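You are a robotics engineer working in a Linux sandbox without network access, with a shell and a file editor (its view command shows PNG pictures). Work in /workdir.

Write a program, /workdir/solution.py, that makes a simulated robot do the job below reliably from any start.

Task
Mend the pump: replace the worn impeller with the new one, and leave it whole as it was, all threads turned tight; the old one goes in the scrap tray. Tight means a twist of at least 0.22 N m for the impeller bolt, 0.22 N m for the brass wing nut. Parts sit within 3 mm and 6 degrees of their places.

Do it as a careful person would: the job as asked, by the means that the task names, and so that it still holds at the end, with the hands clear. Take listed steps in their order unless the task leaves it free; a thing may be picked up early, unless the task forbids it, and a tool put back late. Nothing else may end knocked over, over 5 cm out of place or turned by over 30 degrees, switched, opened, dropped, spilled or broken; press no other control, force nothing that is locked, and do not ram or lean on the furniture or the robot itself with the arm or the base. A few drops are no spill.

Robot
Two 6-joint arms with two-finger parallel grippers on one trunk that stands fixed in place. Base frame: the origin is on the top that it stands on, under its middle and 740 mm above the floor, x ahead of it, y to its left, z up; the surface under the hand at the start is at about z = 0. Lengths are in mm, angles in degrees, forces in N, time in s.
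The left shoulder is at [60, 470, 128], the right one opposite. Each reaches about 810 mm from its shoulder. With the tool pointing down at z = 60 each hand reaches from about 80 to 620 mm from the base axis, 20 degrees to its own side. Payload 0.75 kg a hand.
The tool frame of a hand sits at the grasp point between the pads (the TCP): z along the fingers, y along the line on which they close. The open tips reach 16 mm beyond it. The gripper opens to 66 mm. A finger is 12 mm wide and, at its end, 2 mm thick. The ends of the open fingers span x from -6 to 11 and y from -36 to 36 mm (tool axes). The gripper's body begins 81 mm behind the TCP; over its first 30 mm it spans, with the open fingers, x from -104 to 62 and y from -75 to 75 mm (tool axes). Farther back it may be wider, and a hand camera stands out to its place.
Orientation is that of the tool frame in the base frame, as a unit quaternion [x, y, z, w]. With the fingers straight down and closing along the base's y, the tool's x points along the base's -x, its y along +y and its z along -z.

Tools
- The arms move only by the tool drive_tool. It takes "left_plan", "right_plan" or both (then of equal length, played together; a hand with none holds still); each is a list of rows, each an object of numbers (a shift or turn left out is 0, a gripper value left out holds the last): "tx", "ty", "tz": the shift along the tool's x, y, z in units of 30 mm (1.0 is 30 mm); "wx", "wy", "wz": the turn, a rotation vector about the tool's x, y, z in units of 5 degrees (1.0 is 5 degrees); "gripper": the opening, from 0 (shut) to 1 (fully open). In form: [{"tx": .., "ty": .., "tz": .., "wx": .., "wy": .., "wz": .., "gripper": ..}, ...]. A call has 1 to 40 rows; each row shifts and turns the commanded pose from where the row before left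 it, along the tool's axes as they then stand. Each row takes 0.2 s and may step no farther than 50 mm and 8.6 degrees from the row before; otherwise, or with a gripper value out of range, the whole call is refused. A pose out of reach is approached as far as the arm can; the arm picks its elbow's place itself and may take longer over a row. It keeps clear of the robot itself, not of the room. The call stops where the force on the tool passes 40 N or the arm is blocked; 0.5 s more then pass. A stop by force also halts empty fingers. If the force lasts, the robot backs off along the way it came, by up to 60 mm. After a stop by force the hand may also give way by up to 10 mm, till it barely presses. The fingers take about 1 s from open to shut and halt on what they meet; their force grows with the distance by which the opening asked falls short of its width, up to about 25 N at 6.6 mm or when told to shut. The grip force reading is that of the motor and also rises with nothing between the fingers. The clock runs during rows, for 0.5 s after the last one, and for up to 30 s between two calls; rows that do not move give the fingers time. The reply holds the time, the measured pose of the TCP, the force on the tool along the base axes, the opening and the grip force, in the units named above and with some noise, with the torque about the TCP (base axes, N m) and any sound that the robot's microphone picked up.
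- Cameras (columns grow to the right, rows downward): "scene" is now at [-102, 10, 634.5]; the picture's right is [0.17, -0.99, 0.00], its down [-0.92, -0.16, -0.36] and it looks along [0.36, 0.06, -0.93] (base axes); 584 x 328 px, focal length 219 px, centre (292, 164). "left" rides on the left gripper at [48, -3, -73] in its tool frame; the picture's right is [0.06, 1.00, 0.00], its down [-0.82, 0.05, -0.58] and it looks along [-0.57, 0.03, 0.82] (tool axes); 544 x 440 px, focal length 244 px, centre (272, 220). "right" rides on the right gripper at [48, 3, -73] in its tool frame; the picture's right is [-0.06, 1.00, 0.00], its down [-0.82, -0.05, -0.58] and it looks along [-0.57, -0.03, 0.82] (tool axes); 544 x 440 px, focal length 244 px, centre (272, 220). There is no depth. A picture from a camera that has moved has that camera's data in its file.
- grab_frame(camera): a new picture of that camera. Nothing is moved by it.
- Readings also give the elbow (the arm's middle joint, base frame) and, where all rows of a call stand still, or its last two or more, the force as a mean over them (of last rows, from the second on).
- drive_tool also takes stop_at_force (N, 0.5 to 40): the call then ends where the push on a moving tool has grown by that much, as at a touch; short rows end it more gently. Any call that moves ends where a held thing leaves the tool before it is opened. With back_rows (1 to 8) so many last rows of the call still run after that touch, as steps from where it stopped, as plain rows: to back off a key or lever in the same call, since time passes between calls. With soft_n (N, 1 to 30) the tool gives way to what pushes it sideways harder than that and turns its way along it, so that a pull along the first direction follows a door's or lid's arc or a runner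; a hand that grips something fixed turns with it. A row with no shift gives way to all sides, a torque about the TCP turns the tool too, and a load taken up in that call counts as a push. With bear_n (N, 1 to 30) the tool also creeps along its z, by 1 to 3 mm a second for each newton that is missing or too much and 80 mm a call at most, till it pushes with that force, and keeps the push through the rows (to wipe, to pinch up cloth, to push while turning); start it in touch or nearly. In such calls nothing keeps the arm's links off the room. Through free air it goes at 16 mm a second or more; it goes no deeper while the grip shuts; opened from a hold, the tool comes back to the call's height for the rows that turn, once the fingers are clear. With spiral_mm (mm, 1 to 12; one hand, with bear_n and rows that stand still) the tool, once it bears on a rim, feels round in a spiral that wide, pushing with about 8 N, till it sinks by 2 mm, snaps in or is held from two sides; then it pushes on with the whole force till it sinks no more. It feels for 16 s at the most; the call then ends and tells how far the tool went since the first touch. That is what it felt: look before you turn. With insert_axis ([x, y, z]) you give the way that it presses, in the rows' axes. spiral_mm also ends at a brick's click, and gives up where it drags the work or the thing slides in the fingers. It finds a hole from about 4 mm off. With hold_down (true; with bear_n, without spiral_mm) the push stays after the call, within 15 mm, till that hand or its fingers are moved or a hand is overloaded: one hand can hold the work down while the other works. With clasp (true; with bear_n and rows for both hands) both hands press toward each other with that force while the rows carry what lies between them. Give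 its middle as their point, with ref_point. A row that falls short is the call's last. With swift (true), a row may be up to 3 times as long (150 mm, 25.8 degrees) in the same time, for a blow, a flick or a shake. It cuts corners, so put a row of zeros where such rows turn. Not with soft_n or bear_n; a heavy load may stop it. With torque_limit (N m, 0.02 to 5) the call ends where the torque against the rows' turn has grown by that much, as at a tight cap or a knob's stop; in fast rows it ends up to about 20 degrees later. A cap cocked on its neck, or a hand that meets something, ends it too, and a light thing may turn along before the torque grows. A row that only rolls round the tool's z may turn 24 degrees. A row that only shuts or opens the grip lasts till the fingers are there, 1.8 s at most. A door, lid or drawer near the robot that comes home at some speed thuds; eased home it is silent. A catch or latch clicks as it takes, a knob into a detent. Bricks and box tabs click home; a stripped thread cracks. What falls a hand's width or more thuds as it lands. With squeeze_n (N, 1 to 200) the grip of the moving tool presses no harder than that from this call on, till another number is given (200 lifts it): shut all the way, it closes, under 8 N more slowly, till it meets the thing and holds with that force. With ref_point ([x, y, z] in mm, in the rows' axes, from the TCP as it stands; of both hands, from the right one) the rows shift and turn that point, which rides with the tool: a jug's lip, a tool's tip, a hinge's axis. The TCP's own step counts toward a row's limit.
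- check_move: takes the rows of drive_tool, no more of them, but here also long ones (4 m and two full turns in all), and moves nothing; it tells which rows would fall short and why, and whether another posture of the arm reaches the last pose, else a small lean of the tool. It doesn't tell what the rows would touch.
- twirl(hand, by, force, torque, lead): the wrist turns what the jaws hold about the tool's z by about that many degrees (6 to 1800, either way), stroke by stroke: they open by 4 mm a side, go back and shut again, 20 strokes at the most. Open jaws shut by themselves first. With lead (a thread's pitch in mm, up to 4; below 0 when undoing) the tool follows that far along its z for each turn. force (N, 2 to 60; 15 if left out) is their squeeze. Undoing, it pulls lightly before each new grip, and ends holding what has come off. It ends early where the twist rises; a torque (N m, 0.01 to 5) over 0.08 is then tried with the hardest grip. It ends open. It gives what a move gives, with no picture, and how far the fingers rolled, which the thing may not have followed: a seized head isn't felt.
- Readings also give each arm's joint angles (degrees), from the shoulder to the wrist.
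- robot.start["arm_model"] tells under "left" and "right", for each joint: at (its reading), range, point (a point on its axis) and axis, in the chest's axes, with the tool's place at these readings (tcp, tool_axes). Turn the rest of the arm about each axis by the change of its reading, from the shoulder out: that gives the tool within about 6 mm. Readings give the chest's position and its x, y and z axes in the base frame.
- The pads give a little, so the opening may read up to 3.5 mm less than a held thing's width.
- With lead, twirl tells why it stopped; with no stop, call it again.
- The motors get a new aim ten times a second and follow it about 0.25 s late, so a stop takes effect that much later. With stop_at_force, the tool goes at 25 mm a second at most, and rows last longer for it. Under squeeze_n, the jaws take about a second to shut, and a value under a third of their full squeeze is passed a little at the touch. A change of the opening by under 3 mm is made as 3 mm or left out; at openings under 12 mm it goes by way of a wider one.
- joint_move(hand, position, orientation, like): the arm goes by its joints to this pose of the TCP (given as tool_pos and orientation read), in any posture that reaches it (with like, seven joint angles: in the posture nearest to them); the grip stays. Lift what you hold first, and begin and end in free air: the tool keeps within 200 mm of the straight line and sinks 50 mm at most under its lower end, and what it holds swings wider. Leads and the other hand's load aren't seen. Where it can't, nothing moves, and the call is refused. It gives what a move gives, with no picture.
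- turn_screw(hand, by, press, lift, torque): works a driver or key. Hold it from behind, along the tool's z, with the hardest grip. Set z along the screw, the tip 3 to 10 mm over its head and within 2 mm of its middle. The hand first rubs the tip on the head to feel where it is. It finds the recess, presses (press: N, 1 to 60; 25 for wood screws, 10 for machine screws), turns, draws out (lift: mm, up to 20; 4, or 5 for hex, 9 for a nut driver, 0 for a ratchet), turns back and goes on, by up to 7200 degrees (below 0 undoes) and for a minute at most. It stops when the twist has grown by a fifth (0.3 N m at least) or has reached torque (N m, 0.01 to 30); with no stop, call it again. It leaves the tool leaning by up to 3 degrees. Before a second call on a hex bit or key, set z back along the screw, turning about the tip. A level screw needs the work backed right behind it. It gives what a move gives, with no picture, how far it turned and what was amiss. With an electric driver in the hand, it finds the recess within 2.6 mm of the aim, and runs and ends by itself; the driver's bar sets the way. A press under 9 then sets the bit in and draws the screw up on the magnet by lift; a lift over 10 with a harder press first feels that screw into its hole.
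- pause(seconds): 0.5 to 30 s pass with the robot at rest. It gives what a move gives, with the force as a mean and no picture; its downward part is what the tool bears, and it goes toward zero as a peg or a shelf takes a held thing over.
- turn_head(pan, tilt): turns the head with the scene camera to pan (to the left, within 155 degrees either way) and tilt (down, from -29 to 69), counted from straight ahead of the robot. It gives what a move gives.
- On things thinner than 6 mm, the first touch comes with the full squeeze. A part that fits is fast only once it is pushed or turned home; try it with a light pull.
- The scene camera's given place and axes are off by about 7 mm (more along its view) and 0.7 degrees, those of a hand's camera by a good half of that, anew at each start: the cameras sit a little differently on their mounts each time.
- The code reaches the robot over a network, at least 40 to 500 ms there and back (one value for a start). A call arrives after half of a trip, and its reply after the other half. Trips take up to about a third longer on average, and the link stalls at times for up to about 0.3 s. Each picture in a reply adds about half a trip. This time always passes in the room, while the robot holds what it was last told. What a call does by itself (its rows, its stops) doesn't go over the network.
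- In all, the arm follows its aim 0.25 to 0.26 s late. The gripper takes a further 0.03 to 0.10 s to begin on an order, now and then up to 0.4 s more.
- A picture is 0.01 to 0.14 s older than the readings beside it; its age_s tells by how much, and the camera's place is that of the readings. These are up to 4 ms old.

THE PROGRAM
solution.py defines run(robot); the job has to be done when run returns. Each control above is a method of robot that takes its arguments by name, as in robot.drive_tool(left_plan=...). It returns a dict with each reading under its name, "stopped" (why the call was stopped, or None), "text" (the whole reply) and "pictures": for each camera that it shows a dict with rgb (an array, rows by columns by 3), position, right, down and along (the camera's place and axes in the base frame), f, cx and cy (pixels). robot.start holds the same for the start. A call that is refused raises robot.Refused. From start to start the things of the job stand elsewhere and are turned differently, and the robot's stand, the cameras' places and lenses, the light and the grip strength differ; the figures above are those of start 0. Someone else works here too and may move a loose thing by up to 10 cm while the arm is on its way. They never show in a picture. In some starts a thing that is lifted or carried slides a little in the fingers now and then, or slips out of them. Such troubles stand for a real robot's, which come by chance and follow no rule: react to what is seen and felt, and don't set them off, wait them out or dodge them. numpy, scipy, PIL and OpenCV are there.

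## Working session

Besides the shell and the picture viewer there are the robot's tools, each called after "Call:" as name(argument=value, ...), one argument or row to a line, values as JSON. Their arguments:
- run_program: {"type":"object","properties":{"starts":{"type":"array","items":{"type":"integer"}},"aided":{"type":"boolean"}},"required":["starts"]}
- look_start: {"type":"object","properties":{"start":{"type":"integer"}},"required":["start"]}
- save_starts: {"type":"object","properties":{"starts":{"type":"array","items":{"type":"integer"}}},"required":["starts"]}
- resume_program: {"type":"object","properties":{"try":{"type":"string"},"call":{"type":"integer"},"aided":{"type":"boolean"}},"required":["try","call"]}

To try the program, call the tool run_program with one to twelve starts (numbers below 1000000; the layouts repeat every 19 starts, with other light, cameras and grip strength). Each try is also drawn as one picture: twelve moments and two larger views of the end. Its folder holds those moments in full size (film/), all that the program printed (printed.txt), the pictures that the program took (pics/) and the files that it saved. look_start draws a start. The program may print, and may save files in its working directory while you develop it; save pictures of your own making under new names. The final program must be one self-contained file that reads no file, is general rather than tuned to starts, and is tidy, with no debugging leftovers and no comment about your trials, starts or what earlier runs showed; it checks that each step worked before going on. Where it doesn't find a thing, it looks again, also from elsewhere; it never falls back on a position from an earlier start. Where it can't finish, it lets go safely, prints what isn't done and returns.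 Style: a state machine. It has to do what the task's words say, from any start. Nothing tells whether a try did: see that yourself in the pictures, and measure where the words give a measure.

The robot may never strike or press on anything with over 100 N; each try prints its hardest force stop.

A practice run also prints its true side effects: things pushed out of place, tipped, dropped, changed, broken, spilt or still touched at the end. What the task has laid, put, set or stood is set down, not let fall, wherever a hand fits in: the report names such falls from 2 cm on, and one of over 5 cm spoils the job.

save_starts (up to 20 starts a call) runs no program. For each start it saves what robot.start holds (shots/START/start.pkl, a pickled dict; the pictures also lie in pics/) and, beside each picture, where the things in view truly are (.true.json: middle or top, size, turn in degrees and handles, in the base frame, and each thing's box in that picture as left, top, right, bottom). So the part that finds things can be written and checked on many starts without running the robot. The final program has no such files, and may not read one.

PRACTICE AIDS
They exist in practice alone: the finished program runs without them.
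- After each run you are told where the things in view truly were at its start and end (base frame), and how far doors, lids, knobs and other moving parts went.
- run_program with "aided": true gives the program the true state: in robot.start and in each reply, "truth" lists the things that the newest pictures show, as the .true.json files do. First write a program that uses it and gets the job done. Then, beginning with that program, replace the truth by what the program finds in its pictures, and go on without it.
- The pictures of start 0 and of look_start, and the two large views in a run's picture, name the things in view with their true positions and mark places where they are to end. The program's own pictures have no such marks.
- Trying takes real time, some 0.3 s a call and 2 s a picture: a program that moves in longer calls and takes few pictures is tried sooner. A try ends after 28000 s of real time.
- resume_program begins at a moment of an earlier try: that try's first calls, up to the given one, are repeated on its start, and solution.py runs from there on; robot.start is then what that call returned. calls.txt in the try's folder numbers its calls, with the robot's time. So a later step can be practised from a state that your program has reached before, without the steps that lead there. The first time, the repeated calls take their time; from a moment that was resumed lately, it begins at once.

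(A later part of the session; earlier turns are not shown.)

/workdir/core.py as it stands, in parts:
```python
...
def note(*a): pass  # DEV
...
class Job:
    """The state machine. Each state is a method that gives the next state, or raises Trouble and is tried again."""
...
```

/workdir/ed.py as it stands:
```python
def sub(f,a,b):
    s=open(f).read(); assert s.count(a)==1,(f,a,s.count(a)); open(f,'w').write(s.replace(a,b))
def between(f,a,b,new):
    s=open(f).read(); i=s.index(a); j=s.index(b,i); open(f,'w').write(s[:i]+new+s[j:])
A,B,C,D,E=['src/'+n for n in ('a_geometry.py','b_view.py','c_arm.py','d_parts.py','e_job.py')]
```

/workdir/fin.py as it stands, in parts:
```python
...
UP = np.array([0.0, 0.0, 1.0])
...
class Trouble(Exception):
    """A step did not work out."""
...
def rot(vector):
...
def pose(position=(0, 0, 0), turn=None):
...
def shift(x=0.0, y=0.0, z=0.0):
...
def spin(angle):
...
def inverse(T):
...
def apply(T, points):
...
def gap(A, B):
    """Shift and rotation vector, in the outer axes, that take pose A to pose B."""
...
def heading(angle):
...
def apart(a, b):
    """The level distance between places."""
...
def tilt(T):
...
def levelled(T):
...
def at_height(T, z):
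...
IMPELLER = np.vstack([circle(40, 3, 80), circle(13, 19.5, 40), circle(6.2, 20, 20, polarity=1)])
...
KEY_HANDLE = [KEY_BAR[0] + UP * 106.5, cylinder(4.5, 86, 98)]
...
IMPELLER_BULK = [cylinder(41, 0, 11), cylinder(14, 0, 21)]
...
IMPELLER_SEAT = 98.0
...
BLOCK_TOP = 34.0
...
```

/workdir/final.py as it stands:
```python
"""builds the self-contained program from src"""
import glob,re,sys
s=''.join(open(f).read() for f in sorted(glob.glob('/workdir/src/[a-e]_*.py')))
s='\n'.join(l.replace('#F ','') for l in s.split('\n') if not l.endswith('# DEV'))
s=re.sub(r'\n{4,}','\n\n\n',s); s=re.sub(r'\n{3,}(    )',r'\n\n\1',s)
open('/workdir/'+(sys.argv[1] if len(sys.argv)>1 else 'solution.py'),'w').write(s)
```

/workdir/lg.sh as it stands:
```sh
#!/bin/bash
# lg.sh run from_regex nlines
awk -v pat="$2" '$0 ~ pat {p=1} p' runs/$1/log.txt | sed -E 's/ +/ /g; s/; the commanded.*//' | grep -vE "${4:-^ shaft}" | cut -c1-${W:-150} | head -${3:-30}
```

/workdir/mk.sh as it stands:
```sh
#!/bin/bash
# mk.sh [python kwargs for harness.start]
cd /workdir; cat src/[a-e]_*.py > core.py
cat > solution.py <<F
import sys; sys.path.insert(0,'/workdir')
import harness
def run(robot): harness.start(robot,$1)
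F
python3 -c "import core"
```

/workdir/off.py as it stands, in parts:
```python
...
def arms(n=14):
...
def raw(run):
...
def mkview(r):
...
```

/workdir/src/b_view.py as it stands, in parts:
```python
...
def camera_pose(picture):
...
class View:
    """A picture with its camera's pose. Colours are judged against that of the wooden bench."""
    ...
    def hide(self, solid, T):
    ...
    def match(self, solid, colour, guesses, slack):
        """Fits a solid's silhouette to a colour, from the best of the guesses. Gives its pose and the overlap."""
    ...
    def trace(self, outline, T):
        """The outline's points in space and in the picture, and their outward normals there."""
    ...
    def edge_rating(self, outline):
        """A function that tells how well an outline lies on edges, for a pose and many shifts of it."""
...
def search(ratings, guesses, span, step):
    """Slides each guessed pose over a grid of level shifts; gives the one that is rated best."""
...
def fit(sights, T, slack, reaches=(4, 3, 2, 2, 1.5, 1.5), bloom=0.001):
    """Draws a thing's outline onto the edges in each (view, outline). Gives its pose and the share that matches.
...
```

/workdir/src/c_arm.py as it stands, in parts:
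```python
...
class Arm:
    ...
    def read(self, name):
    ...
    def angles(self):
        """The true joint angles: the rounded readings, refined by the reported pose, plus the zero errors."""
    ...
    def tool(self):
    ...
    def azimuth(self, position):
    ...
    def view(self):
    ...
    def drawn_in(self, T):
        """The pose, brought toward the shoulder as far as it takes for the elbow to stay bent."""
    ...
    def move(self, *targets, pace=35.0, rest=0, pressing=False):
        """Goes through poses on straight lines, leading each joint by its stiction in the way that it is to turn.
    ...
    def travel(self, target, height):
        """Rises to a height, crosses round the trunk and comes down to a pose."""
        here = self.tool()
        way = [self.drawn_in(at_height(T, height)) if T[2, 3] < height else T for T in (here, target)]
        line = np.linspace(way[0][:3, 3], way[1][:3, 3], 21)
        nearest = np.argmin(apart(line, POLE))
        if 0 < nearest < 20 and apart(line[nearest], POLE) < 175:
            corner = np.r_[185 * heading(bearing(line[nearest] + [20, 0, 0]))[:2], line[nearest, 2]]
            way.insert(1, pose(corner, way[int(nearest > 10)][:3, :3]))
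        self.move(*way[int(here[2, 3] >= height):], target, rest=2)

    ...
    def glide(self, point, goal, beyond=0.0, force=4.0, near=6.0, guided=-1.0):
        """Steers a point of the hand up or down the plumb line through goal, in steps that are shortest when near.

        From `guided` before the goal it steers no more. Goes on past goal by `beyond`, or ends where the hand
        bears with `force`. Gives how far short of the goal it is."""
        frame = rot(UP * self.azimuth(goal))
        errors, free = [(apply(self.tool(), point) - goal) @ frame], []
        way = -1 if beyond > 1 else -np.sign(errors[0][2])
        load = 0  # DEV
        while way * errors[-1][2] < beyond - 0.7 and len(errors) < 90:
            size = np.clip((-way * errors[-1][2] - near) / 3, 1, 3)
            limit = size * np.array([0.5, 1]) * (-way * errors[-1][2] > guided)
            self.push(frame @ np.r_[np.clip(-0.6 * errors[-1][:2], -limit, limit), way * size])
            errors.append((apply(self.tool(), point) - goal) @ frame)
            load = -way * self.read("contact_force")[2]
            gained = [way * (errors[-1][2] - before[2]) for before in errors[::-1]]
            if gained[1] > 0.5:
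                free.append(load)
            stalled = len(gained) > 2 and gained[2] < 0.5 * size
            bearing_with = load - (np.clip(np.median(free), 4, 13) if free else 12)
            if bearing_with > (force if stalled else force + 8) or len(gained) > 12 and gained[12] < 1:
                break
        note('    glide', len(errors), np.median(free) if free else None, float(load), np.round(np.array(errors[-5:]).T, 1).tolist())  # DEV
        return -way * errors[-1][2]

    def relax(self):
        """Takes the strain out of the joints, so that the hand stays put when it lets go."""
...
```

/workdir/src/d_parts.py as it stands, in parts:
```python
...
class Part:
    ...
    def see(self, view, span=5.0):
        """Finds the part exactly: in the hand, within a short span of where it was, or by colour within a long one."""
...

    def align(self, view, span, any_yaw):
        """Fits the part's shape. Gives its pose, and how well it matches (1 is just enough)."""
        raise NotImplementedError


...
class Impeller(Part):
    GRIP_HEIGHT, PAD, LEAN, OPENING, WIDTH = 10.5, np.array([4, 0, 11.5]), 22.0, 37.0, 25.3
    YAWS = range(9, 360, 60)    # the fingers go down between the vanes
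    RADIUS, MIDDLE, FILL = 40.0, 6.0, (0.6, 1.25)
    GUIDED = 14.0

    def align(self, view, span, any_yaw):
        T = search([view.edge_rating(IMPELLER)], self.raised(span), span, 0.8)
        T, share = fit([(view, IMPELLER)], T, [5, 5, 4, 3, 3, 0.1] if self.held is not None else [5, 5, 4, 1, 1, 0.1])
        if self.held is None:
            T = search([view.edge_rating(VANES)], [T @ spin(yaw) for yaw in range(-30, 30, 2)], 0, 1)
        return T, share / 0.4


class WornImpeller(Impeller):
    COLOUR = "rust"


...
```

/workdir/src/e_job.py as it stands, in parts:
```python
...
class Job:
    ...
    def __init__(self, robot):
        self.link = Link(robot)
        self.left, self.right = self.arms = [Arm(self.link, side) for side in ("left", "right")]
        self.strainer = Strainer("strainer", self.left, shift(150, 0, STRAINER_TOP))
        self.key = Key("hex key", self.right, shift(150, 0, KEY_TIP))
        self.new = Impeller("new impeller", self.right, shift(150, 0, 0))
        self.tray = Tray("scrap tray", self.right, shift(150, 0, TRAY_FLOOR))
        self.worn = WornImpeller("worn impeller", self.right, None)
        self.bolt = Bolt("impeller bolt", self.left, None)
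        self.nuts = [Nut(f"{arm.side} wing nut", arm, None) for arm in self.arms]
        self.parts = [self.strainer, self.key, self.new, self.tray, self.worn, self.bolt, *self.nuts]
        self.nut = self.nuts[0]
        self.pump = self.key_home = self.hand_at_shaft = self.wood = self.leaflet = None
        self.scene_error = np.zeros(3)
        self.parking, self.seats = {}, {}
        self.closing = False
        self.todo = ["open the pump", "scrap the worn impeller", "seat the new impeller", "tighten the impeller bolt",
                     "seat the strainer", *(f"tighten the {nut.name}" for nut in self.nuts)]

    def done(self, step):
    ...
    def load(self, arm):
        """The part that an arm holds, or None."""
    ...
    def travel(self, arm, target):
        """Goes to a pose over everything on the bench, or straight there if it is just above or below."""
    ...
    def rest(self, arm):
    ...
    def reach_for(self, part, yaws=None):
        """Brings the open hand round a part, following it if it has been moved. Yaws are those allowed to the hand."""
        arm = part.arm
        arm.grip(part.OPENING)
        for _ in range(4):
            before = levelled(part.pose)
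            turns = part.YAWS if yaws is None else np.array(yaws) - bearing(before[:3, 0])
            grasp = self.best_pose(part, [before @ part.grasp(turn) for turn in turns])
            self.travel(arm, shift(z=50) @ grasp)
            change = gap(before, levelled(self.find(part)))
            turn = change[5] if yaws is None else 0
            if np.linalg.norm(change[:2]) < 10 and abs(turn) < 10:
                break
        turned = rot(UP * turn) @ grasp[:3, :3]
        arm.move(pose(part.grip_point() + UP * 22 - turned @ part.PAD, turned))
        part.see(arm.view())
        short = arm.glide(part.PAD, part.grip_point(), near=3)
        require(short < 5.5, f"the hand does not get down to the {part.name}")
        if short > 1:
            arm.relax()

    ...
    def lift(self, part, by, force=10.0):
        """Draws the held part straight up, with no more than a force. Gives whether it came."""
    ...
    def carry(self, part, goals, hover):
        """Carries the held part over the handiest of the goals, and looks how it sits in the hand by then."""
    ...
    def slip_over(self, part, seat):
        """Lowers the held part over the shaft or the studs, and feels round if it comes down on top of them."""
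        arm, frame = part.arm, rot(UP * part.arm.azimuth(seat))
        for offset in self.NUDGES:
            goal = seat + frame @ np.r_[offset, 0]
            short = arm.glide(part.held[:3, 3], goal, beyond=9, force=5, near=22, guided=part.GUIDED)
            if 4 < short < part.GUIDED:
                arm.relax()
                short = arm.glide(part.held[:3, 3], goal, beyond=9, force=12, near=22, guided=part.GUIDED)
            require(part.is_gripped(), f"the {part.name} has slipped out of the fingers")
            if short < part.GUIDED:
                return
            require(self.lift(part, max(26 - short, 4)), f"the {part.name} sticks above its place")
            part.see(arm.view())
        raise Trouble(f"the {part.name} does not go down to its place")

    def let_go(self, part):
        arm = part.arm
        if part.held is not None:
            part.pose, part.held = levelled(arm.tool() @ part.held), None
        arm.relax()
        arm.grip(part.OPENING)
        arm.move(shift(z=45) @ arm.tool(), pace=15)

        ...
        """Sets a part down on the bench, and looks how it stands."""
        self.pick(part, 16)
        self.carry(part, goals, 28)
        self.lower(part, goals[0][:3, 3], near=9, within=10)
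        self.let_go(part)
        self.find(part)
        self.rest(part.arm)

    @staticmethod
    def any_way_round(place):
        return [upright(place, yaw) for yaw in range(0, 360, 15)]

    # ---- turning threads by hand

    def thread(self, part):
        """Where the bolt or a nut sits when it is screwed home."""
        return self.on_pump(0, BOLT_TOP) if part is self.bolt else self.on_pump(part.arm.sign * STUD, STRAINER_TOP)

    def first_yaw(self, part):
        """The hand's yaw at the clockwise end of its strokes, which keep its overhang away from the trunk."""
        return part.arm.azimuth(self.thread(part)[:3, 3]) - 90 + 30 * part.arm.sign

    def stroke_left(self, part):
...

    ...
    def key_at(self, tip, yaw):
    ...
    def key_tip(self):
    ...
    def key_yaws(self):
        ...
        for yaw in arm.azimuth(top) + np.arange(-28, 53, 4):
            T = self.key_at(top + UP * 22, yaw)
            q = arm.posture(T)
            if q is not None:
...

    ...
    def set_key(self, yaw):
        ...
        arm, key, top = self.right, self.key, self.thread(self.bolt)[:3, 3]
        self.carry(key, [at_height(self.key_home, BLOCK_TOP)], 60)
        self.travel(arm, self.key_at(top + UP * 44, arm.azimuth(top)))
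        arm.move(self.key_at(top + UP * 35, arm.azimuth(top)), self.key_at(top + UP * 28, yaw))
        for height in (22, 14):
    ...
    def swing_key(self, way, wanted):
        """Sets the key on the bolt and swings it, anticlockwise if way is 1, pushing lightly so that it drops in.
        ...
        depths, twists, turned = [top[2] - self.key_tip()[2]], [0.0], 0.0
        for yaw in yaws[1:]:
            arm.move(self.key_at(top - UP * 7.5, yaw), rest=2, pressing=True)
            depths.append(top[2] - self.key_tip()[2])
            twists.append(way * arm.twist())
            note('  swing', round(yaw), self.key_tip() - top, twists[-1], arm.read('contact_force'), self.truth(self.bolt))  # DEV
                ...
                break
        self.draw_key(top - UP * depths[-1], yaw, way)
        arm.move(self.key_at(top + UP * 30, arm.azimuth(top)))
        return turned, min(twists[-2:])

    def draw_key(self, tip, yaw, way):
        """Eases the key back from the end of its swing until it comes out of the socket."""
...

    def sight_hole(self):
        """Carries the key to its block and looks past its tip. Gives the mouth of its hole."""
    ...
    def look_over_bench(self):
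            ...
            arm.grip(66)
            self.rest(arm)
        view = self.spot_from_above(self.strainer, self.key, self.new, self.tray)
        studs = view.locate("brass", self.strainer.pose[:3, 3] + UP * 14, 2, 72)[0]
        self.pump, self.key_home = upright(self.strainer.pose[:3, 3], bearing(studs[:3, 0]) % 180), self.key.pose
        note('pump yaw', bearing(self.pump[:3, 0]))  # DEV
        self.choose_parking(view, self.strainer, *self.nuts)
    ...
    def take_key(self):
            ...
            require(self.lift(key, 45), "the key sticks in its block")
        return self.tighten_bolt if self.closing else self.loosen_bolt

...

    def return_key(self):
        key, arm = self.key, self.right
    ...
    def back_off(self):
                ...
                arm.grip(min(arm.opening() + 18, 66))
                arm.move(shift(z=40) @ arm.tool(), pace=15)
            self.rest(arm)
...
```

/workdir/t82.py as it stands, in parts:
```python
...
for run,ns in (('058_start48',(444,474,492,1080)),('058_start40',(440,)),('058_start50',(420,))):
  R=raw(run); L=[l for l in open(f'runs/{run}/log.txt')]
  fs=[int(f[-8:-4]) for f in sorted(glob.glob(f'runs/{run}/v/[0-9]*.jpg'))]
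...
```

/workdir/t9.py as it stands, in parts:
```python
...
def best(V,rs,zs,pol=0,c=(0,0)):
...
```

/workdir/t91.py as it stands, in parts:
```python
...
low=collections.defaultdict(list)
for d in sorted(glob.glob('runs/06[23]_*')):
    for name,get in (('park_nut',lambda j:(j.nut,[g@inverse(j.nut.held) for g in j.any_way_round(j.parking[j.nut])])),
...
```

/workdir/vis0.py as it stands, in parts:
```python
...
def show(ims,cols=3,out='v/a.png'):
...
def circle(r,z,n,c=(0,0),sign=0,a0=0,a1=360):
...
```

```bash
cd /workdir && rm -rf src_064 && cp -r src src_064 && cat > e14.py <<'E'
from ed import *
# reach guards
sub(C,'''            if bearing_with > (force if stalled else force + 8) or len(gained) > 12 and gained[12] < 1:
                break
''','''            stuck = len(gained) > 12 and gained[12] < 1 or way > 0 and self.angles()[2] < self.BEND - 10
            if stuck or bearing_with > (force if stalled else force + 8):
                break
''')
sub(C,"way.insert(1, pose(corner, way[int(nearest > 10)][:3, :3]))","way.insert(1, self.drawn_in(pose(corner, way[int(nearest > 10)][:3, :3])))")
sub(E,"arm.move(shift(z=40) @ arm.tool(), pace=15)","arm.move(arm.drawn_in(shift(z=40) @ arm.tool()), pace=15)")
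# the impeller may stick on the shaft
sub(D,'''class WornImpeller(Impeller):
''','''class NewImpeller(Impeller):
    def raised(self, span):
        """On the shaft it may have stuck at any height."""
        if self.held is None and self.pose[2, 3] > 50 and span > 10:
            return [at_height(self.pose, IMPELLER_SEAT + z) for z in range(-4, 23, 2)]
        return super().raised(span)


class WornImpeller(Impeller):
''')
sub(E,'self.new = Impeller(','self.new = NewImpeller(')
sub(E,'''            if 4 < short < part.GUIDED:
                arm.relax()
                short = arm.glide(part.held[:3, 3], goal, beyond=9, force=12, near=22, guided=part.GUIDED)
''','''            if 4 < short < part.GUIDED:
                self.wiggle(part)
                short = arm.glide(part.held[:3, 3], goal, beyond=9, force=5, near=22, guided=part.GUIDED)
''')
sub(E,'''    def let_go(self, part):
''','''    @staticmethod
    def wiggle(part):
        """Twists the held part to and fro about its axis, bearing down on it lightly."""
        arm = part.arm
        arm.relax()
        for angle in (8, -16, 16, -8):
            axis = pose(apply(arm.tool(), part.held[:3, 3]))
            arm.move(axis @ spin(angle) @ shift(z=-2) @ inverse(axis) @ arm.tool(), rest=1, pressing=True)
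            note('  wiggle', apply(arm.tool(), part.held[:3, 3]), arm.read('contact_force'))  # DEV

    def let_go(self, part):
''')
# the key
sub(E,'''        self.closing = False
''','''        self.closing = self.swung = False
        self.last_swing = None
''')
sub(E,"T = self.key_at(top + UP * 22, yaw)\n","T = self.key_at(top + UP * 28, yaw)\n")
sub(E,'''        self.carry(key, [at_height(self.key_home, BLOCK_TOP)], 60)
        self.travel(arm, self.key_at(top + UP * 44''','''        self.travel(arm, self.key_at(top + UP * 44''')
between(E,"        self.draw_key(top - UP * depths[-1], yaw, way)","    def sight_hole(self):",'''        return turned, min(twists[-2:])

''')
sub(E,'''        for yaw in yaws[1:]:
            arm.move(self.key_at(top - UP * 7.5, yaw), rest=2, pressing=True)
''','''        for yaw in yaws[1:]:
            arm.move(self.key_at(top - UP * 7.5, yaw), rest=2, pressing=True)
            self.last_swing = yaw
''')
between(E,"        return self.tighten_bolt if self.closing else self.loosen_bolt","    def return_key(self):",'''        self.swung = False
        return self.turn_bolt

    def turn_bolt(self):
        """Loosens or tightens the bolt with the key. A key that has slid far in the fingers is taken anew."""
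        key = self.key
        if key.held is None:
            return self.take_key
        self.carry(key, [at_height(self.key_home, BLOCK_TOP)], 60)
        note('  slid', key.slide())  # DEV
        if key.slide() > 9:
            return self.return_key
        if self.closing:
            self.swung = self.swing_key(-1, self.KEY_TWIST)[1] > self.KEY_TWIST
        else:
            self.swung = self.swing_key(1, 0.9)[0] > 35
        if self.swung and self.closing:
            self.done("tighten the impeller bolt")
        return self.draw_key

    def draw_key(self):
        """Eases the key back from the end of its swing until it comes out of the socket."""
        arm, key, top = self.right, self.key, self.thread(self.bolt)[:3, 3]
        if key.held is not None and apart(self.key_tip(), top) < 20:
            for back in (5, 9, 2, 13):
                arm.move(self.key_at(self.key_tip(), self.last_swing + (back if self.closing else -back)), pressing=True)
                if self.lift(key, 18):
                    break
                arm.relax()
            else:
                raise Trouble("the key sticks in the socket")
            arm.move(self.key_at(top + UP * 30, arm.azimuth(top)))
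        return self.return_key if self.swung else self.turn_bolt

''')
sub(E,'''        self.rest(arm)
        return self.seat_strainer if self.closing else self.undo_bolt
''','''        self.rest(arm)
        if not self.swung:
            return self.take_key
        return self.seat_strainer if self.closing else self.undo_bolt
''')
sub(D,'''    def align(self, view, span, any_yaw):
        if self.held is None:
            T, overlap = view.match(KEY_HANDLE''','''    def slide(self):
        """How far the middle of the held key's handle is from between the pads."""
        return np.linalg.norm(apply(self.held, UP * self.GRIP_HEIGHT))

    def align(self, view, span, any_yaw):
        if self.held is None:
            T, overlap = view.match(KEY_HANDLE''')
E
python3 e14.py && grep -n "def take_key" -A62 src/e_job.py; ./mk.sh ""; cat > t94.py <<'E'
from off import *
import json, core
from PIL import Image
L,R=arms(13)
for n in ('930','937'):
  j=json.load(open(f'runs/064_start208/pics/{n}_right.json')); j['rgb']=np.array(Image.open(f'runs/064_start208/pics/{n}_right.png').convert('RGB'))
  v=View(j,camera_pose(j)); core.note=print
  for dx in ((0,0),(-5,-5),(5,5)):
    p=NewImpeller('n',R,pose((190+dx[0],50+dx[1],100)))
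    try: p.see(v,12)
    except Trouble as e: print(e)
E
OMP_NUM_THREADS=1 python3 t94.py
```

```text
585:    def take_key(self):
586-        key, arm = self.key, self.right
587-        if key.held is None:
588-            self.reach_for(key)
589-            self.key_home = key.pose = key.pose @ spin(180 * (key.pose[:3, 0] @ arm.tool()[:3, 0] > 0))
590-            self.take_hold(key)
591-            require(self.lift(key, 45), "the key sticks in its block")
592-        self.swung = False
593-        return self.turn_bolt
594-
595-    def turn_bolt(self):
596-        """Loosens or tightens the bolt with the key. A key that has slid far in the fingers is taken anew."""
597-        key = self.key
598-        if key.held is None:
599-            return self.take_key
600-        self.carry(key, [at_height(self.key_home, BLOCK_TOP)], 60)
601-        note('  slid', key.slide())  # DEV
602-        if key.slide() > 9:
603-            return self.return_key
604-        if self.closing:
605-            self.swung = self.swing_key(-1, self.KEY_TWIST)[1] > self.KEY_TWIST
606-        else:
607-            self.swung = self.swing_key(1, 0.9)[0] > 35
608-        if self.swung and self.closing:
609-            self.done("tighten the impeller bolt")
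610-        return self.draw_key
611-
612-    def draw_key(self):
613-        """Eases the key back from the end of its swing until it comes out of the socket."""
614-        arm, key, top = self.right, self.key, self.thread(self.bolt)[:3, 3]
615-        if key.held is not None and apart(self.key_tip(), top) < 20:
616-            for back in (5, 9, 2, 13):
617-                arm.move(self.key_at(self.key_tip(), self.last_swing + (back if self.closing else -back)), pressing=True)
618-                if self.lift(key, 18):
619-                    break
620-                arm.relax()
621-            else:
622-                raise Trouble("the key sticks in the socket")
623-            arm.move(self.key_at(top + UP * 30, arm.azimuth(top)))
624-        return self.return_key if self.swung else self.turn_bolt
625-
626-    def return_key(self):
627-        key, arm = self.key, self.right
628-        if key.held is not None:
629-            mouth = self.sight_hole() @ shift((0, 0, 2.5, -2.5)[key.misses % 4])
630-            arm.move(mouth @ shift(z=26) @ inverse(key.held))
631-            short = arm.glide(key.held[:3, 3], mouth[:3, 3], beyond=14, force=5)
632-            if short > -11:
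633-                key.held, key.misses = key.held @ shift(z=-short), key.misses + 1
634-                raise Trouble("the key has come down beside its hole")
635-            self.lower(key, np.r_[self.key_tip()[:2], self.key_home[2, 3]], near=3, force=4, within=14)
636-            self.let_go(key)
637-        key.pose = self.key_home
638-        self.find(key)
639-        self.rest(arm)
640-        if not self.swung:
641-            return self.take_key
642-        return self.seat_strainer if self.closing else self.undo_bolt
643-
644-    def undo_bolt(self):
645-        bolt, arm = self.bolt, self.left
646-        if self.is_on_thread(bolt):
647-            self.grip_on_thread(bolt)
  see n [189.9  52.3 108.3] -30 0.7 d [-0.1  2.3  8.3] 0.7142857142857142
the n is not where it was expected
  see n [190.9  52.  107.9] 28 0.8 d [5.9 7.  7.9] 0.7499999999999999
the n is not where it was expected
  see n [188.7  65.3  94.6] -26 0.5 d [-6.3 10.3 -5.4] 0.6785714285714285
the n is not where it was expected
  see n [193.   38.6 115.5] -28 1.0 d [  3.  -11.4  15.5] 1.1428571428571428
  see n [192.2  37.3 119.8] -22 2.8 d [ 7.2 -7.7 19.8] 1.3035714285714286
  see n [188.6  66.8  96.5] 22 0.4 d [-6.4 11.8 -3.5] 0.6428571428571428
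the n is not where it was expected
```

```bash
cd /workdir && cat > t94.py <<'E'
from off import *
import json, core
from PIL import Image
from vis0 import show
L,R=arms(13)
HO=np.vstack([circle(82,0,120),circle(46,0,80)])
ims=[]
for n in ('930','937'):
  j=json.load(open(f'runs/064_start208/pics/{n}_right.json')); j['rgb']=np.array(Image.open(f'runs/064_start208/pics/{n}_right.png').convert('RGB'))
  v=View(j,camera_pose(j)); core.note=print
  gs=[pose((190,50,108+z),rot([a,b,0])) for z in range(-12,13,3) for a in (-4,0,4) for b in (-4,0,4)]
  T=search([v.edge_rating(HO)],gs,20,1.5)
  for _ in range(3): T,s=fit([(v,HO)],T,[9,9,9,5,5,.1])
  print('housing',gap(shift(190,50,108),T),s)
  v.camera=shift(190,50,108)@inverse(T)@v.camera
  gs=[pose((190,50,98+z),rot([a,b,0])) for z in range(0,22,2) for a in (-8,-4,0,4,8) for b in (-8,-4,0,4,8)]
  T=search([v.edge_rating(IMPELLER)],gs,6,1)
  for _ in range(2): T,s=fit([(v,IMPELLER)],T,[5,5,5,5,5,.1])
  print('imp',gap(shift(190,50,98),T),s)
  im=j['rgb'].copy()
  for u in v.trace(IMPELLER,T)[1]: cv2.circle(im,(int(u[0]),int(u[1])),1,(0,255,0),-1)
  ims.append(im)
  for dx in ((0,0),(-2,-3),(3,2)):
    p=NewImpeller('n',R,pose((190+dx[0],50+dx[1],100)))
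    try: p.see(v,12)
    except Trouble as e: print(e)
show(ims,2)
E
OMP_NUM_THREADS=1 python3 t94.py
```

```text
housing [-0.15 -3.97  1.89  0.16  4.18  0.01] 0.673469387755102
imp [ 0.04  1.49 15.75 -7.56  0.34  0.02] 0.5071428571428571
  see n [189.53  56.04 105.73] -28 1.5 d [-0.47  6.04  5.73] 0.9464285714285714
the n is not where it was expected
  see n [189.55  55.99 105.88] -28 1.5 d [1.55 8.99 5.88] 0.9285714285714286
the n is not where it was expected
  see n [189.55  56.06 105.77] -28 1.4 d [-3.45  4.06  5.77] 0.9642857142857143
the n is not where it was expected
housing [ 0.54 -3.16  2.19  0.19  3.75  0.01] 0.6829268292682927
imp [ 0.58  1.22 15.16 -7.48  0.33  0.02] 0.5714285714285714
  see n [191.16  40.26 118.35] -22 0.9 d [ 1.16 -9.74 18.35] 1.3035714285714286
  see n [191.17  40.25 118.34] -22 1.0 d [ 3.17 -6.75 18.34] 1.357142857142857
  see n [191.43  39.94 118.83] -22 1.4 d [ -1.57 -12.06  18.83] 1.4285714285714284
```

View /workdir/v/a.png

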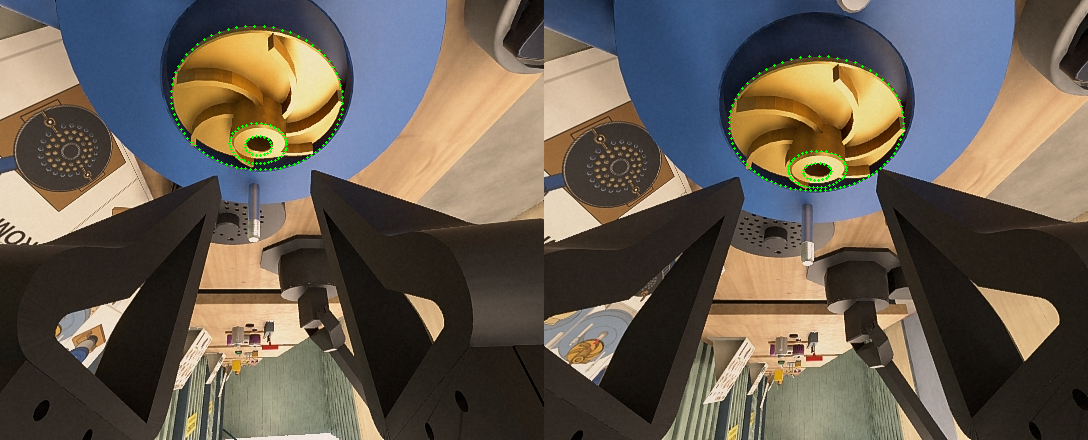

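```bash
cd /workdir && cat > t95.py <<'E'
from off import *
import re,sys,os
HO=np.vstack([circle(82,0,120),circle(46,0,80)])
def housing(v,prior):
    T=search([v.edge_rating(HO)],[shift(z=z)@prior for z in range(-4,5,2)],4,0.8)
    T,s=fit([(v,HO)],T,[5,5,5,.3,.3,.1])
    return T,s
def one(d):
    cps=sorted(glob.glob(d+'/cp*_seat_new_impeller.pkl'))
    if not cps: return
    job,_=pickle.load(open(cps[0],'rb')); n0=int(os.path.basename(cps[0])[2:6]); r=raw(os.path.basename(d)+'/../'+os.path.basename(d))
    seat=job.seats[job.worn][:3,3]; fr=rot(UP*job.right.azimuth(seat))
    log=open(d+'/log.txt').read().split('== seat_new_impeller')[1]
    m=re.findall(r'see new impeller \[\s*(\S+)\s+(\S+)\s+(1[2-5]\d\.\d*)\s*\].*\n(?:.*best.*\n)?\s*glide \d+ .*\[([^\[]*)\]\]',log)
    hov=[n for n in sorted(r) if n>n0 and r[n][1][2,3]>190 and apart(r[n][1][:3,3],seat)<100][:1]
    out=os.path.basename(d)[9:]
    n1=int(os.path.basename(sorted(glob.glob(d+'/cp*_scrap_worn_impeller.pkl'))[0])[2:6])
    pre=[n for n in sorted(r) if n<n1][-3:]
    for n in pre+hov:
        v=mkview(r[n])
        if n in hov: v.hide(IMPELLER_BULK,pose(np.array(m[0][:3],float)))
        T,s=housing(v,pose(seat+UP*10))
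        out+=' | %s %.2f'%((T[:3,3]-seat-UP*10)@fr,s)
    return out+'  end '+m[0][3].split(',')[-1]
from multiprocessing import Pool
with Pool(6) as p:
    for o in p.map(one,sorted(glob.glob('runs/06[23]_*'))): print(o)
E
OMP_NUM_THREADS=1 python3 t95.py; nproc
```

```text
2multiprocessing.pool.RemoteTraceback: 
"""
Traceback (most recent call last):
  File "/workdir/t95.py", line 21, in one
    if n in hov: v.hide(IMPELLER_BULK,pose(np.array(m[0][:3],float)))
                                                    ~^^^
IndexError: list index out of range
"""

The above exception was the direct cause of the following exception:

Traceback (most recent call last):
  File "/workdir/t95.py", line 27, in <module>
    for o in p.map(one,sorted(glob.glob('runs/06[23]_*'))): print(o)
             ~~~~~^^^^^^^^^^^^^^^^^^^^^^^^^^^^^^^^^^^^^^^^
IndexError: list index out of range
```

```bash
cd /workdir && sed -i 's/    hov=\[n for/    if not m: return\n    hov=[n for/; s/Pool(6)/Pool(2)/' t95.py && OMP_NUM_THREADS=1 python3 t95.py
```

```text
57 | [-0.1 -0.9 -0.2] 0.56 | [ 0.2  0.1 -0.5] 0.54 | [-0.6  0.2 -0.1] 0.58 | [-0.3 -0.7 -0. ] 0.73  end  -0.3
58 | [-0.3  0.   0.5] 0.67 | [-0.2  0.1  1.4] 0.69 | [-0.3  0.3  0.5] 0.62 | [-0.2 -0.4  0.8] 0.95  end  -0.2
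59 | [-0.8 -0.2  0.7] 0.69 | [-1.3 -0.8  0.7] 0.77 | [-1.1 -0.1  0.6] 0.74 | [-0.8 -0.3  0.6] 0.95  end  -0.2
61 | [-0.7 -0.4  0.7] 0.51 | [-0.9 -0.3  0.6] 0.56 | [-0.8 -0.7  0.1] 0.44 | [-1.2 -0.9  0.5] 0.84  end  16.8
62 | [-0.8  0.   0.6] 0.74 | [-0.7  0.1  0.9] 0.72 | [-0.7  0.6  0.4] 0.69 | [-0.9 -0.3  0.8] 0.88  end  0.1
None
66 | [-0.8 -0.3  1.1] 0.64 | [-1.   0.1  1.3] 0.73 | [-0.7  0.3  0.6] 0.70 | [-1.  -0.3  1. ] 0.73  end  0.5
68 | [-0.8  0.2  0.8] 0.69 | [-1.   0.6  1.2] 0.72 | [-0.9  0.2  0.6] 0.72 | [-1.5  0.   0.9] 0.82  end  -0.3
70 | [ 1.4 -0.3 -2.5] 0.52 | [ 1.3 -0.7 -0. ] 0.45 | [ 1.1 -0.3 -2.7] 0.53 | [ 0.6 -1.  -1.5] 0.61  end  -2.0
72 | [-0.7  0.6  1.1] 0.79 | [-0.8  0.1  1.6] 0.74 | [-0.7  0.7  0.7] 0.72 | [-0.8  0.5  1. ] 0.91  end  0.1
73 | [-0.5  1.1 -0.2] 0.73 | [-0.7  1.   0.3] 0.59 | [-0.8  0.6 -0.5] 0.72 | [-0.6  0.9  0.1] 0.89  end  -1.2
74 | [-0.1  1.1  0.4] 0.63 | [-0.2  1.   0.5] 0.67 | [-0.5  0.6  0.3] 0.71 | [-0.   1.1  0.7] 0.90  end  -0.4
103 | [-0.4 -0.1 -0.4] 0.49 | [-0.3 -0.   0.9] 0.49 | [-0.6  0.1 -0. ] 0.64 | [-0.6 -0.2  0.2] 0.69  end  -0.6
108 | [-0.2  1.   0.5] 0.64 | [-0.6  1.1  0.2] 0.62 | [-0.6  0.5 -0.1] 0.57 | [-0.5  0.5  0.6] 0.83  end  -0.1
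79 | [-1.3  0.1  1.1] 0.69 | [-1.6  0.5  0.6] 0.71 | [-1.3 -0.1  0.8] 0.75 | [-1.6 -0.5  1.4] 0.86  end  6.1
82 | [-0.8 -0.   1. ] 0.65 | [-1.2  0.2  1.6] 0.73 | [-1.1 -0.1  0.8] 0.59 | [-0.7 -0.2  1. ] 0.87  end  0.2
None
84 | [-0.3 -0.  -1.1] 0.54 | [-0.7  0.2 -0.4] 0.56 | [-0.9  0.3 -0.5] 0.59 | [-0.8 -0.5 -0.2] 0.69  end  16.1
86 | [-0.3  0.2  1.1] 0.67 | [-0.4  0.3  1.6] 0.76 | [-0.4  0.4  0.5] 0.71 | [-0.3  0.2  1.1] 0.85  end  -0.5
87 | [-1.1  0.7  0.2] 0.66 | [-0.4  0.5  1.6] 0.74 | [-0.7  0.5 -0.2] 0.70 | [-1.1  1.1  0.4] 0.88  end  -0.9
88 | [-0.8  0.9  0.8] 0.66 | [-1.1  0.5  1.1] 0.71 | [-0.9  0.5  0.5] 0.73 | [-0.8  0.6  0.8] 0.88  end  0.3
89 | [-0.3  0.4  0.3] 0.75 | [-0.  -0.2 -0.1] 0.51 | [-0.4 -0.   0.2] 0.78 | [-0.2  0.4  0.5] 0.91  end  -0.6
90 | [-0.9  1.1 -0.5] 0.79 | [-0.6  1.  -0.3] 0.72 | [-0.7  1.3 -0.8] 0.64 | [-0.7  1.3 -0.3] 0.90  end  -1.1
94 | [-0.2 -0.2 -0.8] 0.54 | [-0.3 -0.3 -0. ] 0.40 | [-0.6 -0.2 -0.1] 0.51 | [-0.8 -0.8  0. ] 0.77  end  16.2
```

```bash
cd /workdir && cat > e15.py <<'E'
from ed import *
between(D,"class NewImpeller(Impeller):","class WornImpeller(Impeller):",'''class NewImpeller(Impeller):
    def raised(self, span):
        """The shaft's end may also have tipped it in the fingers, and it may stick there, cocked, at any height."""
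        if self.held is not None:
            pivot = self.arm.tool() @ pose(self.PAD)
            tips = [pivot @ pose(turn=rot([0, angle, 0])) @ inverse(pivot) for angle in (0, -7, 7)]
            return [tip @ T for T in super().raised(span) for tip in tips]
        if self.pose[2, 3] < 50 or span < 10:
            return super().raised(span)
        level = [at_height(levelled(self.pose), IMPELLER_SEAT + z) for z in range(-4, 23, 2)]
        return level + [T @ pose(turn=rot(7 * heading(yaw))) for T in level[7:] for yaw in range(0, 360, 45)]


''')
sub(D,"[5, 5, 4, 3, 3, 0.1] if self.held is not None else [5, 5, 4, 1, 1, 0.1])","[5, 5, 4, 3, 3, 0.1] if self.held is not None else [5, 5, 4, 1, 1, 0.1])")
sub(D,"    GUIDED = 14.0\n","    GUIDED = 10.0\n")
sub(E,'''            part.see(arm.view())
        raise Trouble(f"the {part.name} does not go down to its place")''','''            if tilt(part.see(arm.view())) > 3:
                arm.move(levelled(part.pose) @ inverse(part.held), rest=2)
                part.see(arm.view())
        raise Trouble(f"the {part.name} does not go down to its place")''')
E
python3 e15.py; ./mk.sh ""; OMP_NUM_THREADS=1 python3 t94.py; cat > t96.py <<'E'
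from off import *
import re,sys,os,time,core
def one(d):
    cps=sorted(glob.glob(d+'/cp*_seat_new_impeller.pkl'))
    if not cps: return
    job,_=pickle.load(open(cps[0],'rb')); n0=int(os.path.basename(cps[0])[2:6]); r=raw(os.path.basename(d)+'/../'+os.path.basename(d))
    seat=job.seats[job.worn][:3,3]; arm=job.right
    hov=[n for n in sorted(r) if n>n0 and r[n][1][2,3]>150 and apart(r[n][1][:3,3],seat)<100]
    ck=glob.glob(d+'/cp*_check_new_impeller.pkl'); nc=int(os.path.basename(ck[0])[2:6]) if ck else 9999
    out=os.path.basename(d)[9:]
    for n in [n for n in hov if n<nc]+[n for n in hov if n>nc][:1]:
        v=mkview(r[n]); tool=v.camera@inverse(arm.mount); arm.tool=lambda:tool; res=[]
        for C in (Impeller,NewImpeller):
            p=C('n',arm,shift(z=2)@job.seats[job.worn])
            if n<nc: p.held=inverse(tool)@pose(apply(tool,p.PAD)-UP*(p.GRIP_HEIGHT+1))
            if n<nc: p.pose=tool@p.held
            res.append(p.align(v,5 if n<nc else 12,False))
        out+=' | %s %.1f %.2f %.2f'%(gap(res[0][0],res[1][0])[:3],tilt(res[1][0]),res[0][1],res[1][1])
    return out
from multiprocessing import Pool
with Pool(2) as p:
    for o in p.map(one,sorted(glob.glob('runs/06[23]_*'))): print(o)
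E
OMP_NUM_THREADS=1 python3 t96.py
```

```text
housing [-0.15 -3.97  1.89  0.16  4.18  0.01] 0.673469387755102
imp [ 0.04  1.49 15.75 -7.56  0.34  0.02] 0.5071428571428571
  see n [189.83  51.72 113.3 ] -28 7.2 d [-0.17  1.72 13.3 ] 1.3035714285714286
  see n [189.59  52.42 112.82] -30 7.4 d [ 1.59  5.42 12.82] 1.25
  see n [189.58  52.4  112.86] -30 7.4 d [-3.42  0.4  12.86] 1.3035714285714286
housing [ 0.54 -3.16  2.19  0.19  3.75  0.01] 0.6829268292682927
imp [ 0.58  1.22 15.16 -7.48  0.33  0.02] 0.5714285714285714
  see n [190.28  52.26 112.03] 28 7.1 d [ 0.28  2.26 12.03] 1.25
  see n [190.14  52.95 111.39] -30 7.0 d [ 2.14  5.95 11.39] 1.3392857142857142
  see n [190.57  51.26 113.08] 28 7.4 d [-2.43 -0.74 13.08] 1.3928571428571428
57 | [ 0.  0. -0.] 0.7 1.27 1.27 | [-0.  0. -0.] 1.5 1.69 1.72
58 | [-0.  0.  0.] 1.2 1.71 1.71 | [0. 0. 0.] 1.0 1.82 1.82
59 | [ 0.  0. -0.] 1.6 1.83 1.83 | [-0.  -0.   0.1] 1.0 1.92 1.90
61 | [ 0.  0. -0.] 0.5 1.65 1.60 | [ 0. -0.  0.] 1.0 1.56 1.53 | [ 0.2 -0.7  0.2] 6.0 1.25 1.31 | [-0. -0.  0.] 1.6 1.46 1.46 | [ 0.   0.  -0.1] 0.9 1.70 1.79
62 | [ 0.  0. -0.] 0.6 1.80 1.80 | [ 0. -0.  0.] 0.7 1.95 1.95
None
66 | [-0.  0.  0.] 0.6 1.74 1.74 | [-0. -0.  0.] 0.7 1.91 1.89
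68 | [ 0.  0. -0.] 1.8 1.70 1.70 | [ 0. -0.  0.] 0.9 1.75 1.71
70 | [-0.  0. -0.] 0.6 1.65 1.65 | [-0. -0. -0.] 0.6 1.69 1.71
72 | [-0.  0. -0.] 0.8 1.89 1.89 | [-0.  0. -0.] 0.4 1.96 1.94
73 | [ 0. -0. -0.] 0.3 1.81 1.81 | [ 0.   0.  -0.1] 0.4 1.82 1.84
74 | [-0. -0.  0.] 0.8 1.68 1.68 | [-0.  -0.1  0.1] 1.0 1.86 1.84
103 | [ 0.  0. -0.] 1.2 1.50 1.50 | [ 0. -0.  0.] 1.3 1.70 1.70
108 | [0. 0. 0.] 0.8 1.55 1.62 | [-0.  0. -0.] 1.2 1.82 1.80
79 | [ 0. -0. -0.] 1.3 1.97 1.99 | [-0.  0. -0.] 1.9 1.85 1.88 | [-0. -0.  0.] 4.1 1.93 1.97 | [ 0.1 -0.3 -0. ] 7.4 1.88 1.93 | [ 0. -0. -0.] 1.2 1.89 1.89 | [-0.4 -1.4  0.8] 7.4 1.13 2.02 | [ 0. -0.  0.] 1.1 1.78 1.78 | [-0.3  0.3 -0.5] 4.4 1.83 1.72 | [-0.6 -0.5 -0. ] 7.2 1.28 1.61 | [-0.9 -3.1  2.5] 5.0 1.68 1.07 | [-0.3 -1.5  0.1] 5.0 1.28 1.08 | [-2.4 -1.1  0.1] 5.8 1.15 1.09 | [-2.5 -2.2  0.4] 5.3 0.91 1.07 | [ 1.9 -1.5  0.1] 7.0 1.18 1.02 | [ 1.1 -1.6 -1.6] 6.5 0.99 1.39
82 | [-0. -0.  0.] 0.6 1.85 1.85 | [-0.  -0.   0.1] 1.1 1.70 1.72
83 | [-0. -0.  0.] 1.2 1.88 1.90 | [-0.  0. -0.] 0.9 1.80 1.86
84 | [-0.  0.  0.] 1.8 1.37 1.37 | [-0. -0.  0.] 0.8 1.48 1.48 | [ 0. -0.  0.] 0.6 1.40 1.40 | [ 0.2  0.5 -0.5] 0.9 1.63 1.63
86 | [-0.  0. -0.] 1.2 1.74 1.74 | [ 0.   0.  -0.1] 0.8 1.62 1.77
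87 | [ 0. -0. -0.] 0.7 1.76 1.76 | [-0.  -0.4  0.5] 0.7 1.94 1.89
88 | [-0.  0. -0.] 0.3 1.75 1.75 | [ 0.  0. -0.] 0.9 1.89 1.95
89 | [ 0.  0. -0.] 0.4 1.71 1.71 | [ 0.  -0.1  0.1] 0.9 1.85 1.81
90 | [ 0. -0.  0.] 1.1 1.88 1.88 | [-0.  -0.1  0.1] 0.8 1.83 1.73
94 | [-0.  -0.1  0.1] 1.6 1.31 1.26 | [-0.  0. -0.] 1.4 1.57 1.52 | [-0. -0.  0.] 1.3 1.46 1.39 | [-0.  -0.   0.1] 0.7 1.57 1.56
```

```bash
cd /workdir && ls runs/063_start79/cp*seat_new* runs/062_start61/cp*seat_new* runs/063_start94/cp*seat_new* runs/063_start89/cp*_t*; cat > p1.py <<'E'
import core, numpy as np
def patch(job,note):
    job.new.__class__=core.NewImpeller
def bad(job,note):
    patch(job,note)
    core.Job.NUDGES=[(1.2,0.3)]+core.Job.NUDGES
E
./mk.sh "resume='063_start79/cp0686',until='start_bolt',patch=__import__('p1').patch"
```

```text
runs/062_start61/cp0701_seat_new_impeller.pkl
runs/063_start79/cp0685_seat_new_impeller.pkl
runs/063_start79/cp0846_seat_new_impeller.pkl
runs/063_start79/cp1014_seat_new_impeller.pkl
runs/063_start79/cp1110_seat_new_impeller.pkl
runs/063_start79/cp1121_seat_new_impeller.pkl
runs/063_start79/cp1129_seat_new_impeller.pkl
runs/063_start79/cp1137_seat_new_impeller.pkl
runs/063_start79/cp1145_seat_new_impeller.pkl
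runs/063_start89/cp0321_take_key.pkl
runs/063_start89/cp0830_take_key.pkl
runs/063_start89/cp0868_tighten_bolt.pkl
runs/063_start89/cp1110_tighten_nut.pkl
runs/063_start89/cp1247_tighten_nut.pkl
runs/063_start94/cp0684_seat_new_impeller.pkl
```

```bash
cd /workdir && ./mk.sh "resume='063_start79/cp0685 062_start61/cp0701 063_start94/cp0684',until='start_bolt',patch=__import__('p1').patch"
```

```text
(no output)
```

Call:
resume_program(
  try="063_start79",
  call=685,
)

```text
start 79: the program ran to its end; ended at 1078 s after 77 calls; force stops 0; side effects: pump bolt is still touched; picture: runs/065_start79/film.png
truly, at the start (base frame, mm): new impeller middle [77.0, -139.0, 10.0], turned -162.0 degrees; pump strainer middle [190.0, 50.0, 134.0], turned -90.0 degrees; brass wing nut middle [190.0, 112.0, 154.0], turned -90.0 degrees; brass wing nut middle [190.0, -12.0, 154.0], turned -90.0 degrees; worn impeller middle [190.0, 50.0, 108.0], turned -90.0 degrees; scrap tray top [119.0, -295.0, 4.0], turned 72.0 degrees; yellow hex key middle [259.0, -186.0, 62.0], turned 0.0 degrees; leaflet middle [477.0, 157.0, 133.0], turned -101.0 degrees; scrap tray middle [119.0, -295.0, 15.0], turned -108.0 degrees
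truly, at the end (base frame, mm): new impeller middle [190.0, 50.0, 108.0], turned -148.0 degrees; pump strainer middle [213.0, 270.0, 26.0], turned -90.0 degrees; brass wing nut middle [50.0, 237.0, 12.0], turned 62.0 degrees; brass wing nut middle [309.0, -342.0, 12.0], turned 1.0 degrees; worn impeller middle [118.0, -287.0, 14.0], turned 149.0 degrees; scrap tray top [119.0, -294.0, 4.0], turned 72.0 degrees; yellow hex key middle [260.0, -184.0, 62.0], turned 2.0 degrees; scrap tray middle [119.0, -294.0, 15.0], turned -108.0 degrees
```

```bash
cd /workdir; W=190 ./lg.sh 065_start79 "==" 30 | tail -12
```

```text
 best -18.75 99
 see new impeller [193.32 42.66 132.06] 34 1.1 d [-0.34 0.25 -5.78] 1.97
 glide 23 3.0 10.7 [[0.1, 0.2, -0.1, -0.1, -0.1], [-0.2, -0.2, -0.3, -0.2, -0.2], [10.7, 10.3, 8.4, 8.1, 7.9]]
 wiggle [189.81 44.58 107.9 ] [ -5.8 -14.4 -5.3]
 wiggle [189.69 43.86 99.69] [ 4.6 10.9 3.1]
 wiggle [190.07 43.62 101.3 ] [ -6.6 -15.3 -4.8]
 wiggle [189.87 44.09 99.26] [ 4.4 11.1 4.4]
 glide 13 None 7.5 [[-0.3, -0.4, -0.2, -0.2, -0.2], [-0.3, -0.3, -0.3, -0.3, -0.3], [0.0, -0.0, -0.0, -0.1, -0.1]]
== check_new_impeller call 759 t 1068.0
 see new impeller [189.67 44.88 98.24] 93 0.9 d [-0.28 0.58 -2.83] 1.82
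== start_bolt call 762 t 1078.1
end call 762 t 1078.1
```

```bash
cd /workdir && cat > e16.py <<'E'
from ed import *
sub(E,'''                arm.move(self.key_at(self.key_tip(), self.last_swing + (back if self.closing else -back)), pressing=True)
''','''                yaw = self.last_swing + (back if self.closing else -back)
                arm.move(self.key_at(self.key_tip(), yaw), pressing=True)
''')
E
python3 e16.py; python3 final.py fin.py; ./mk.sh ""
```

```text
(no output)
```

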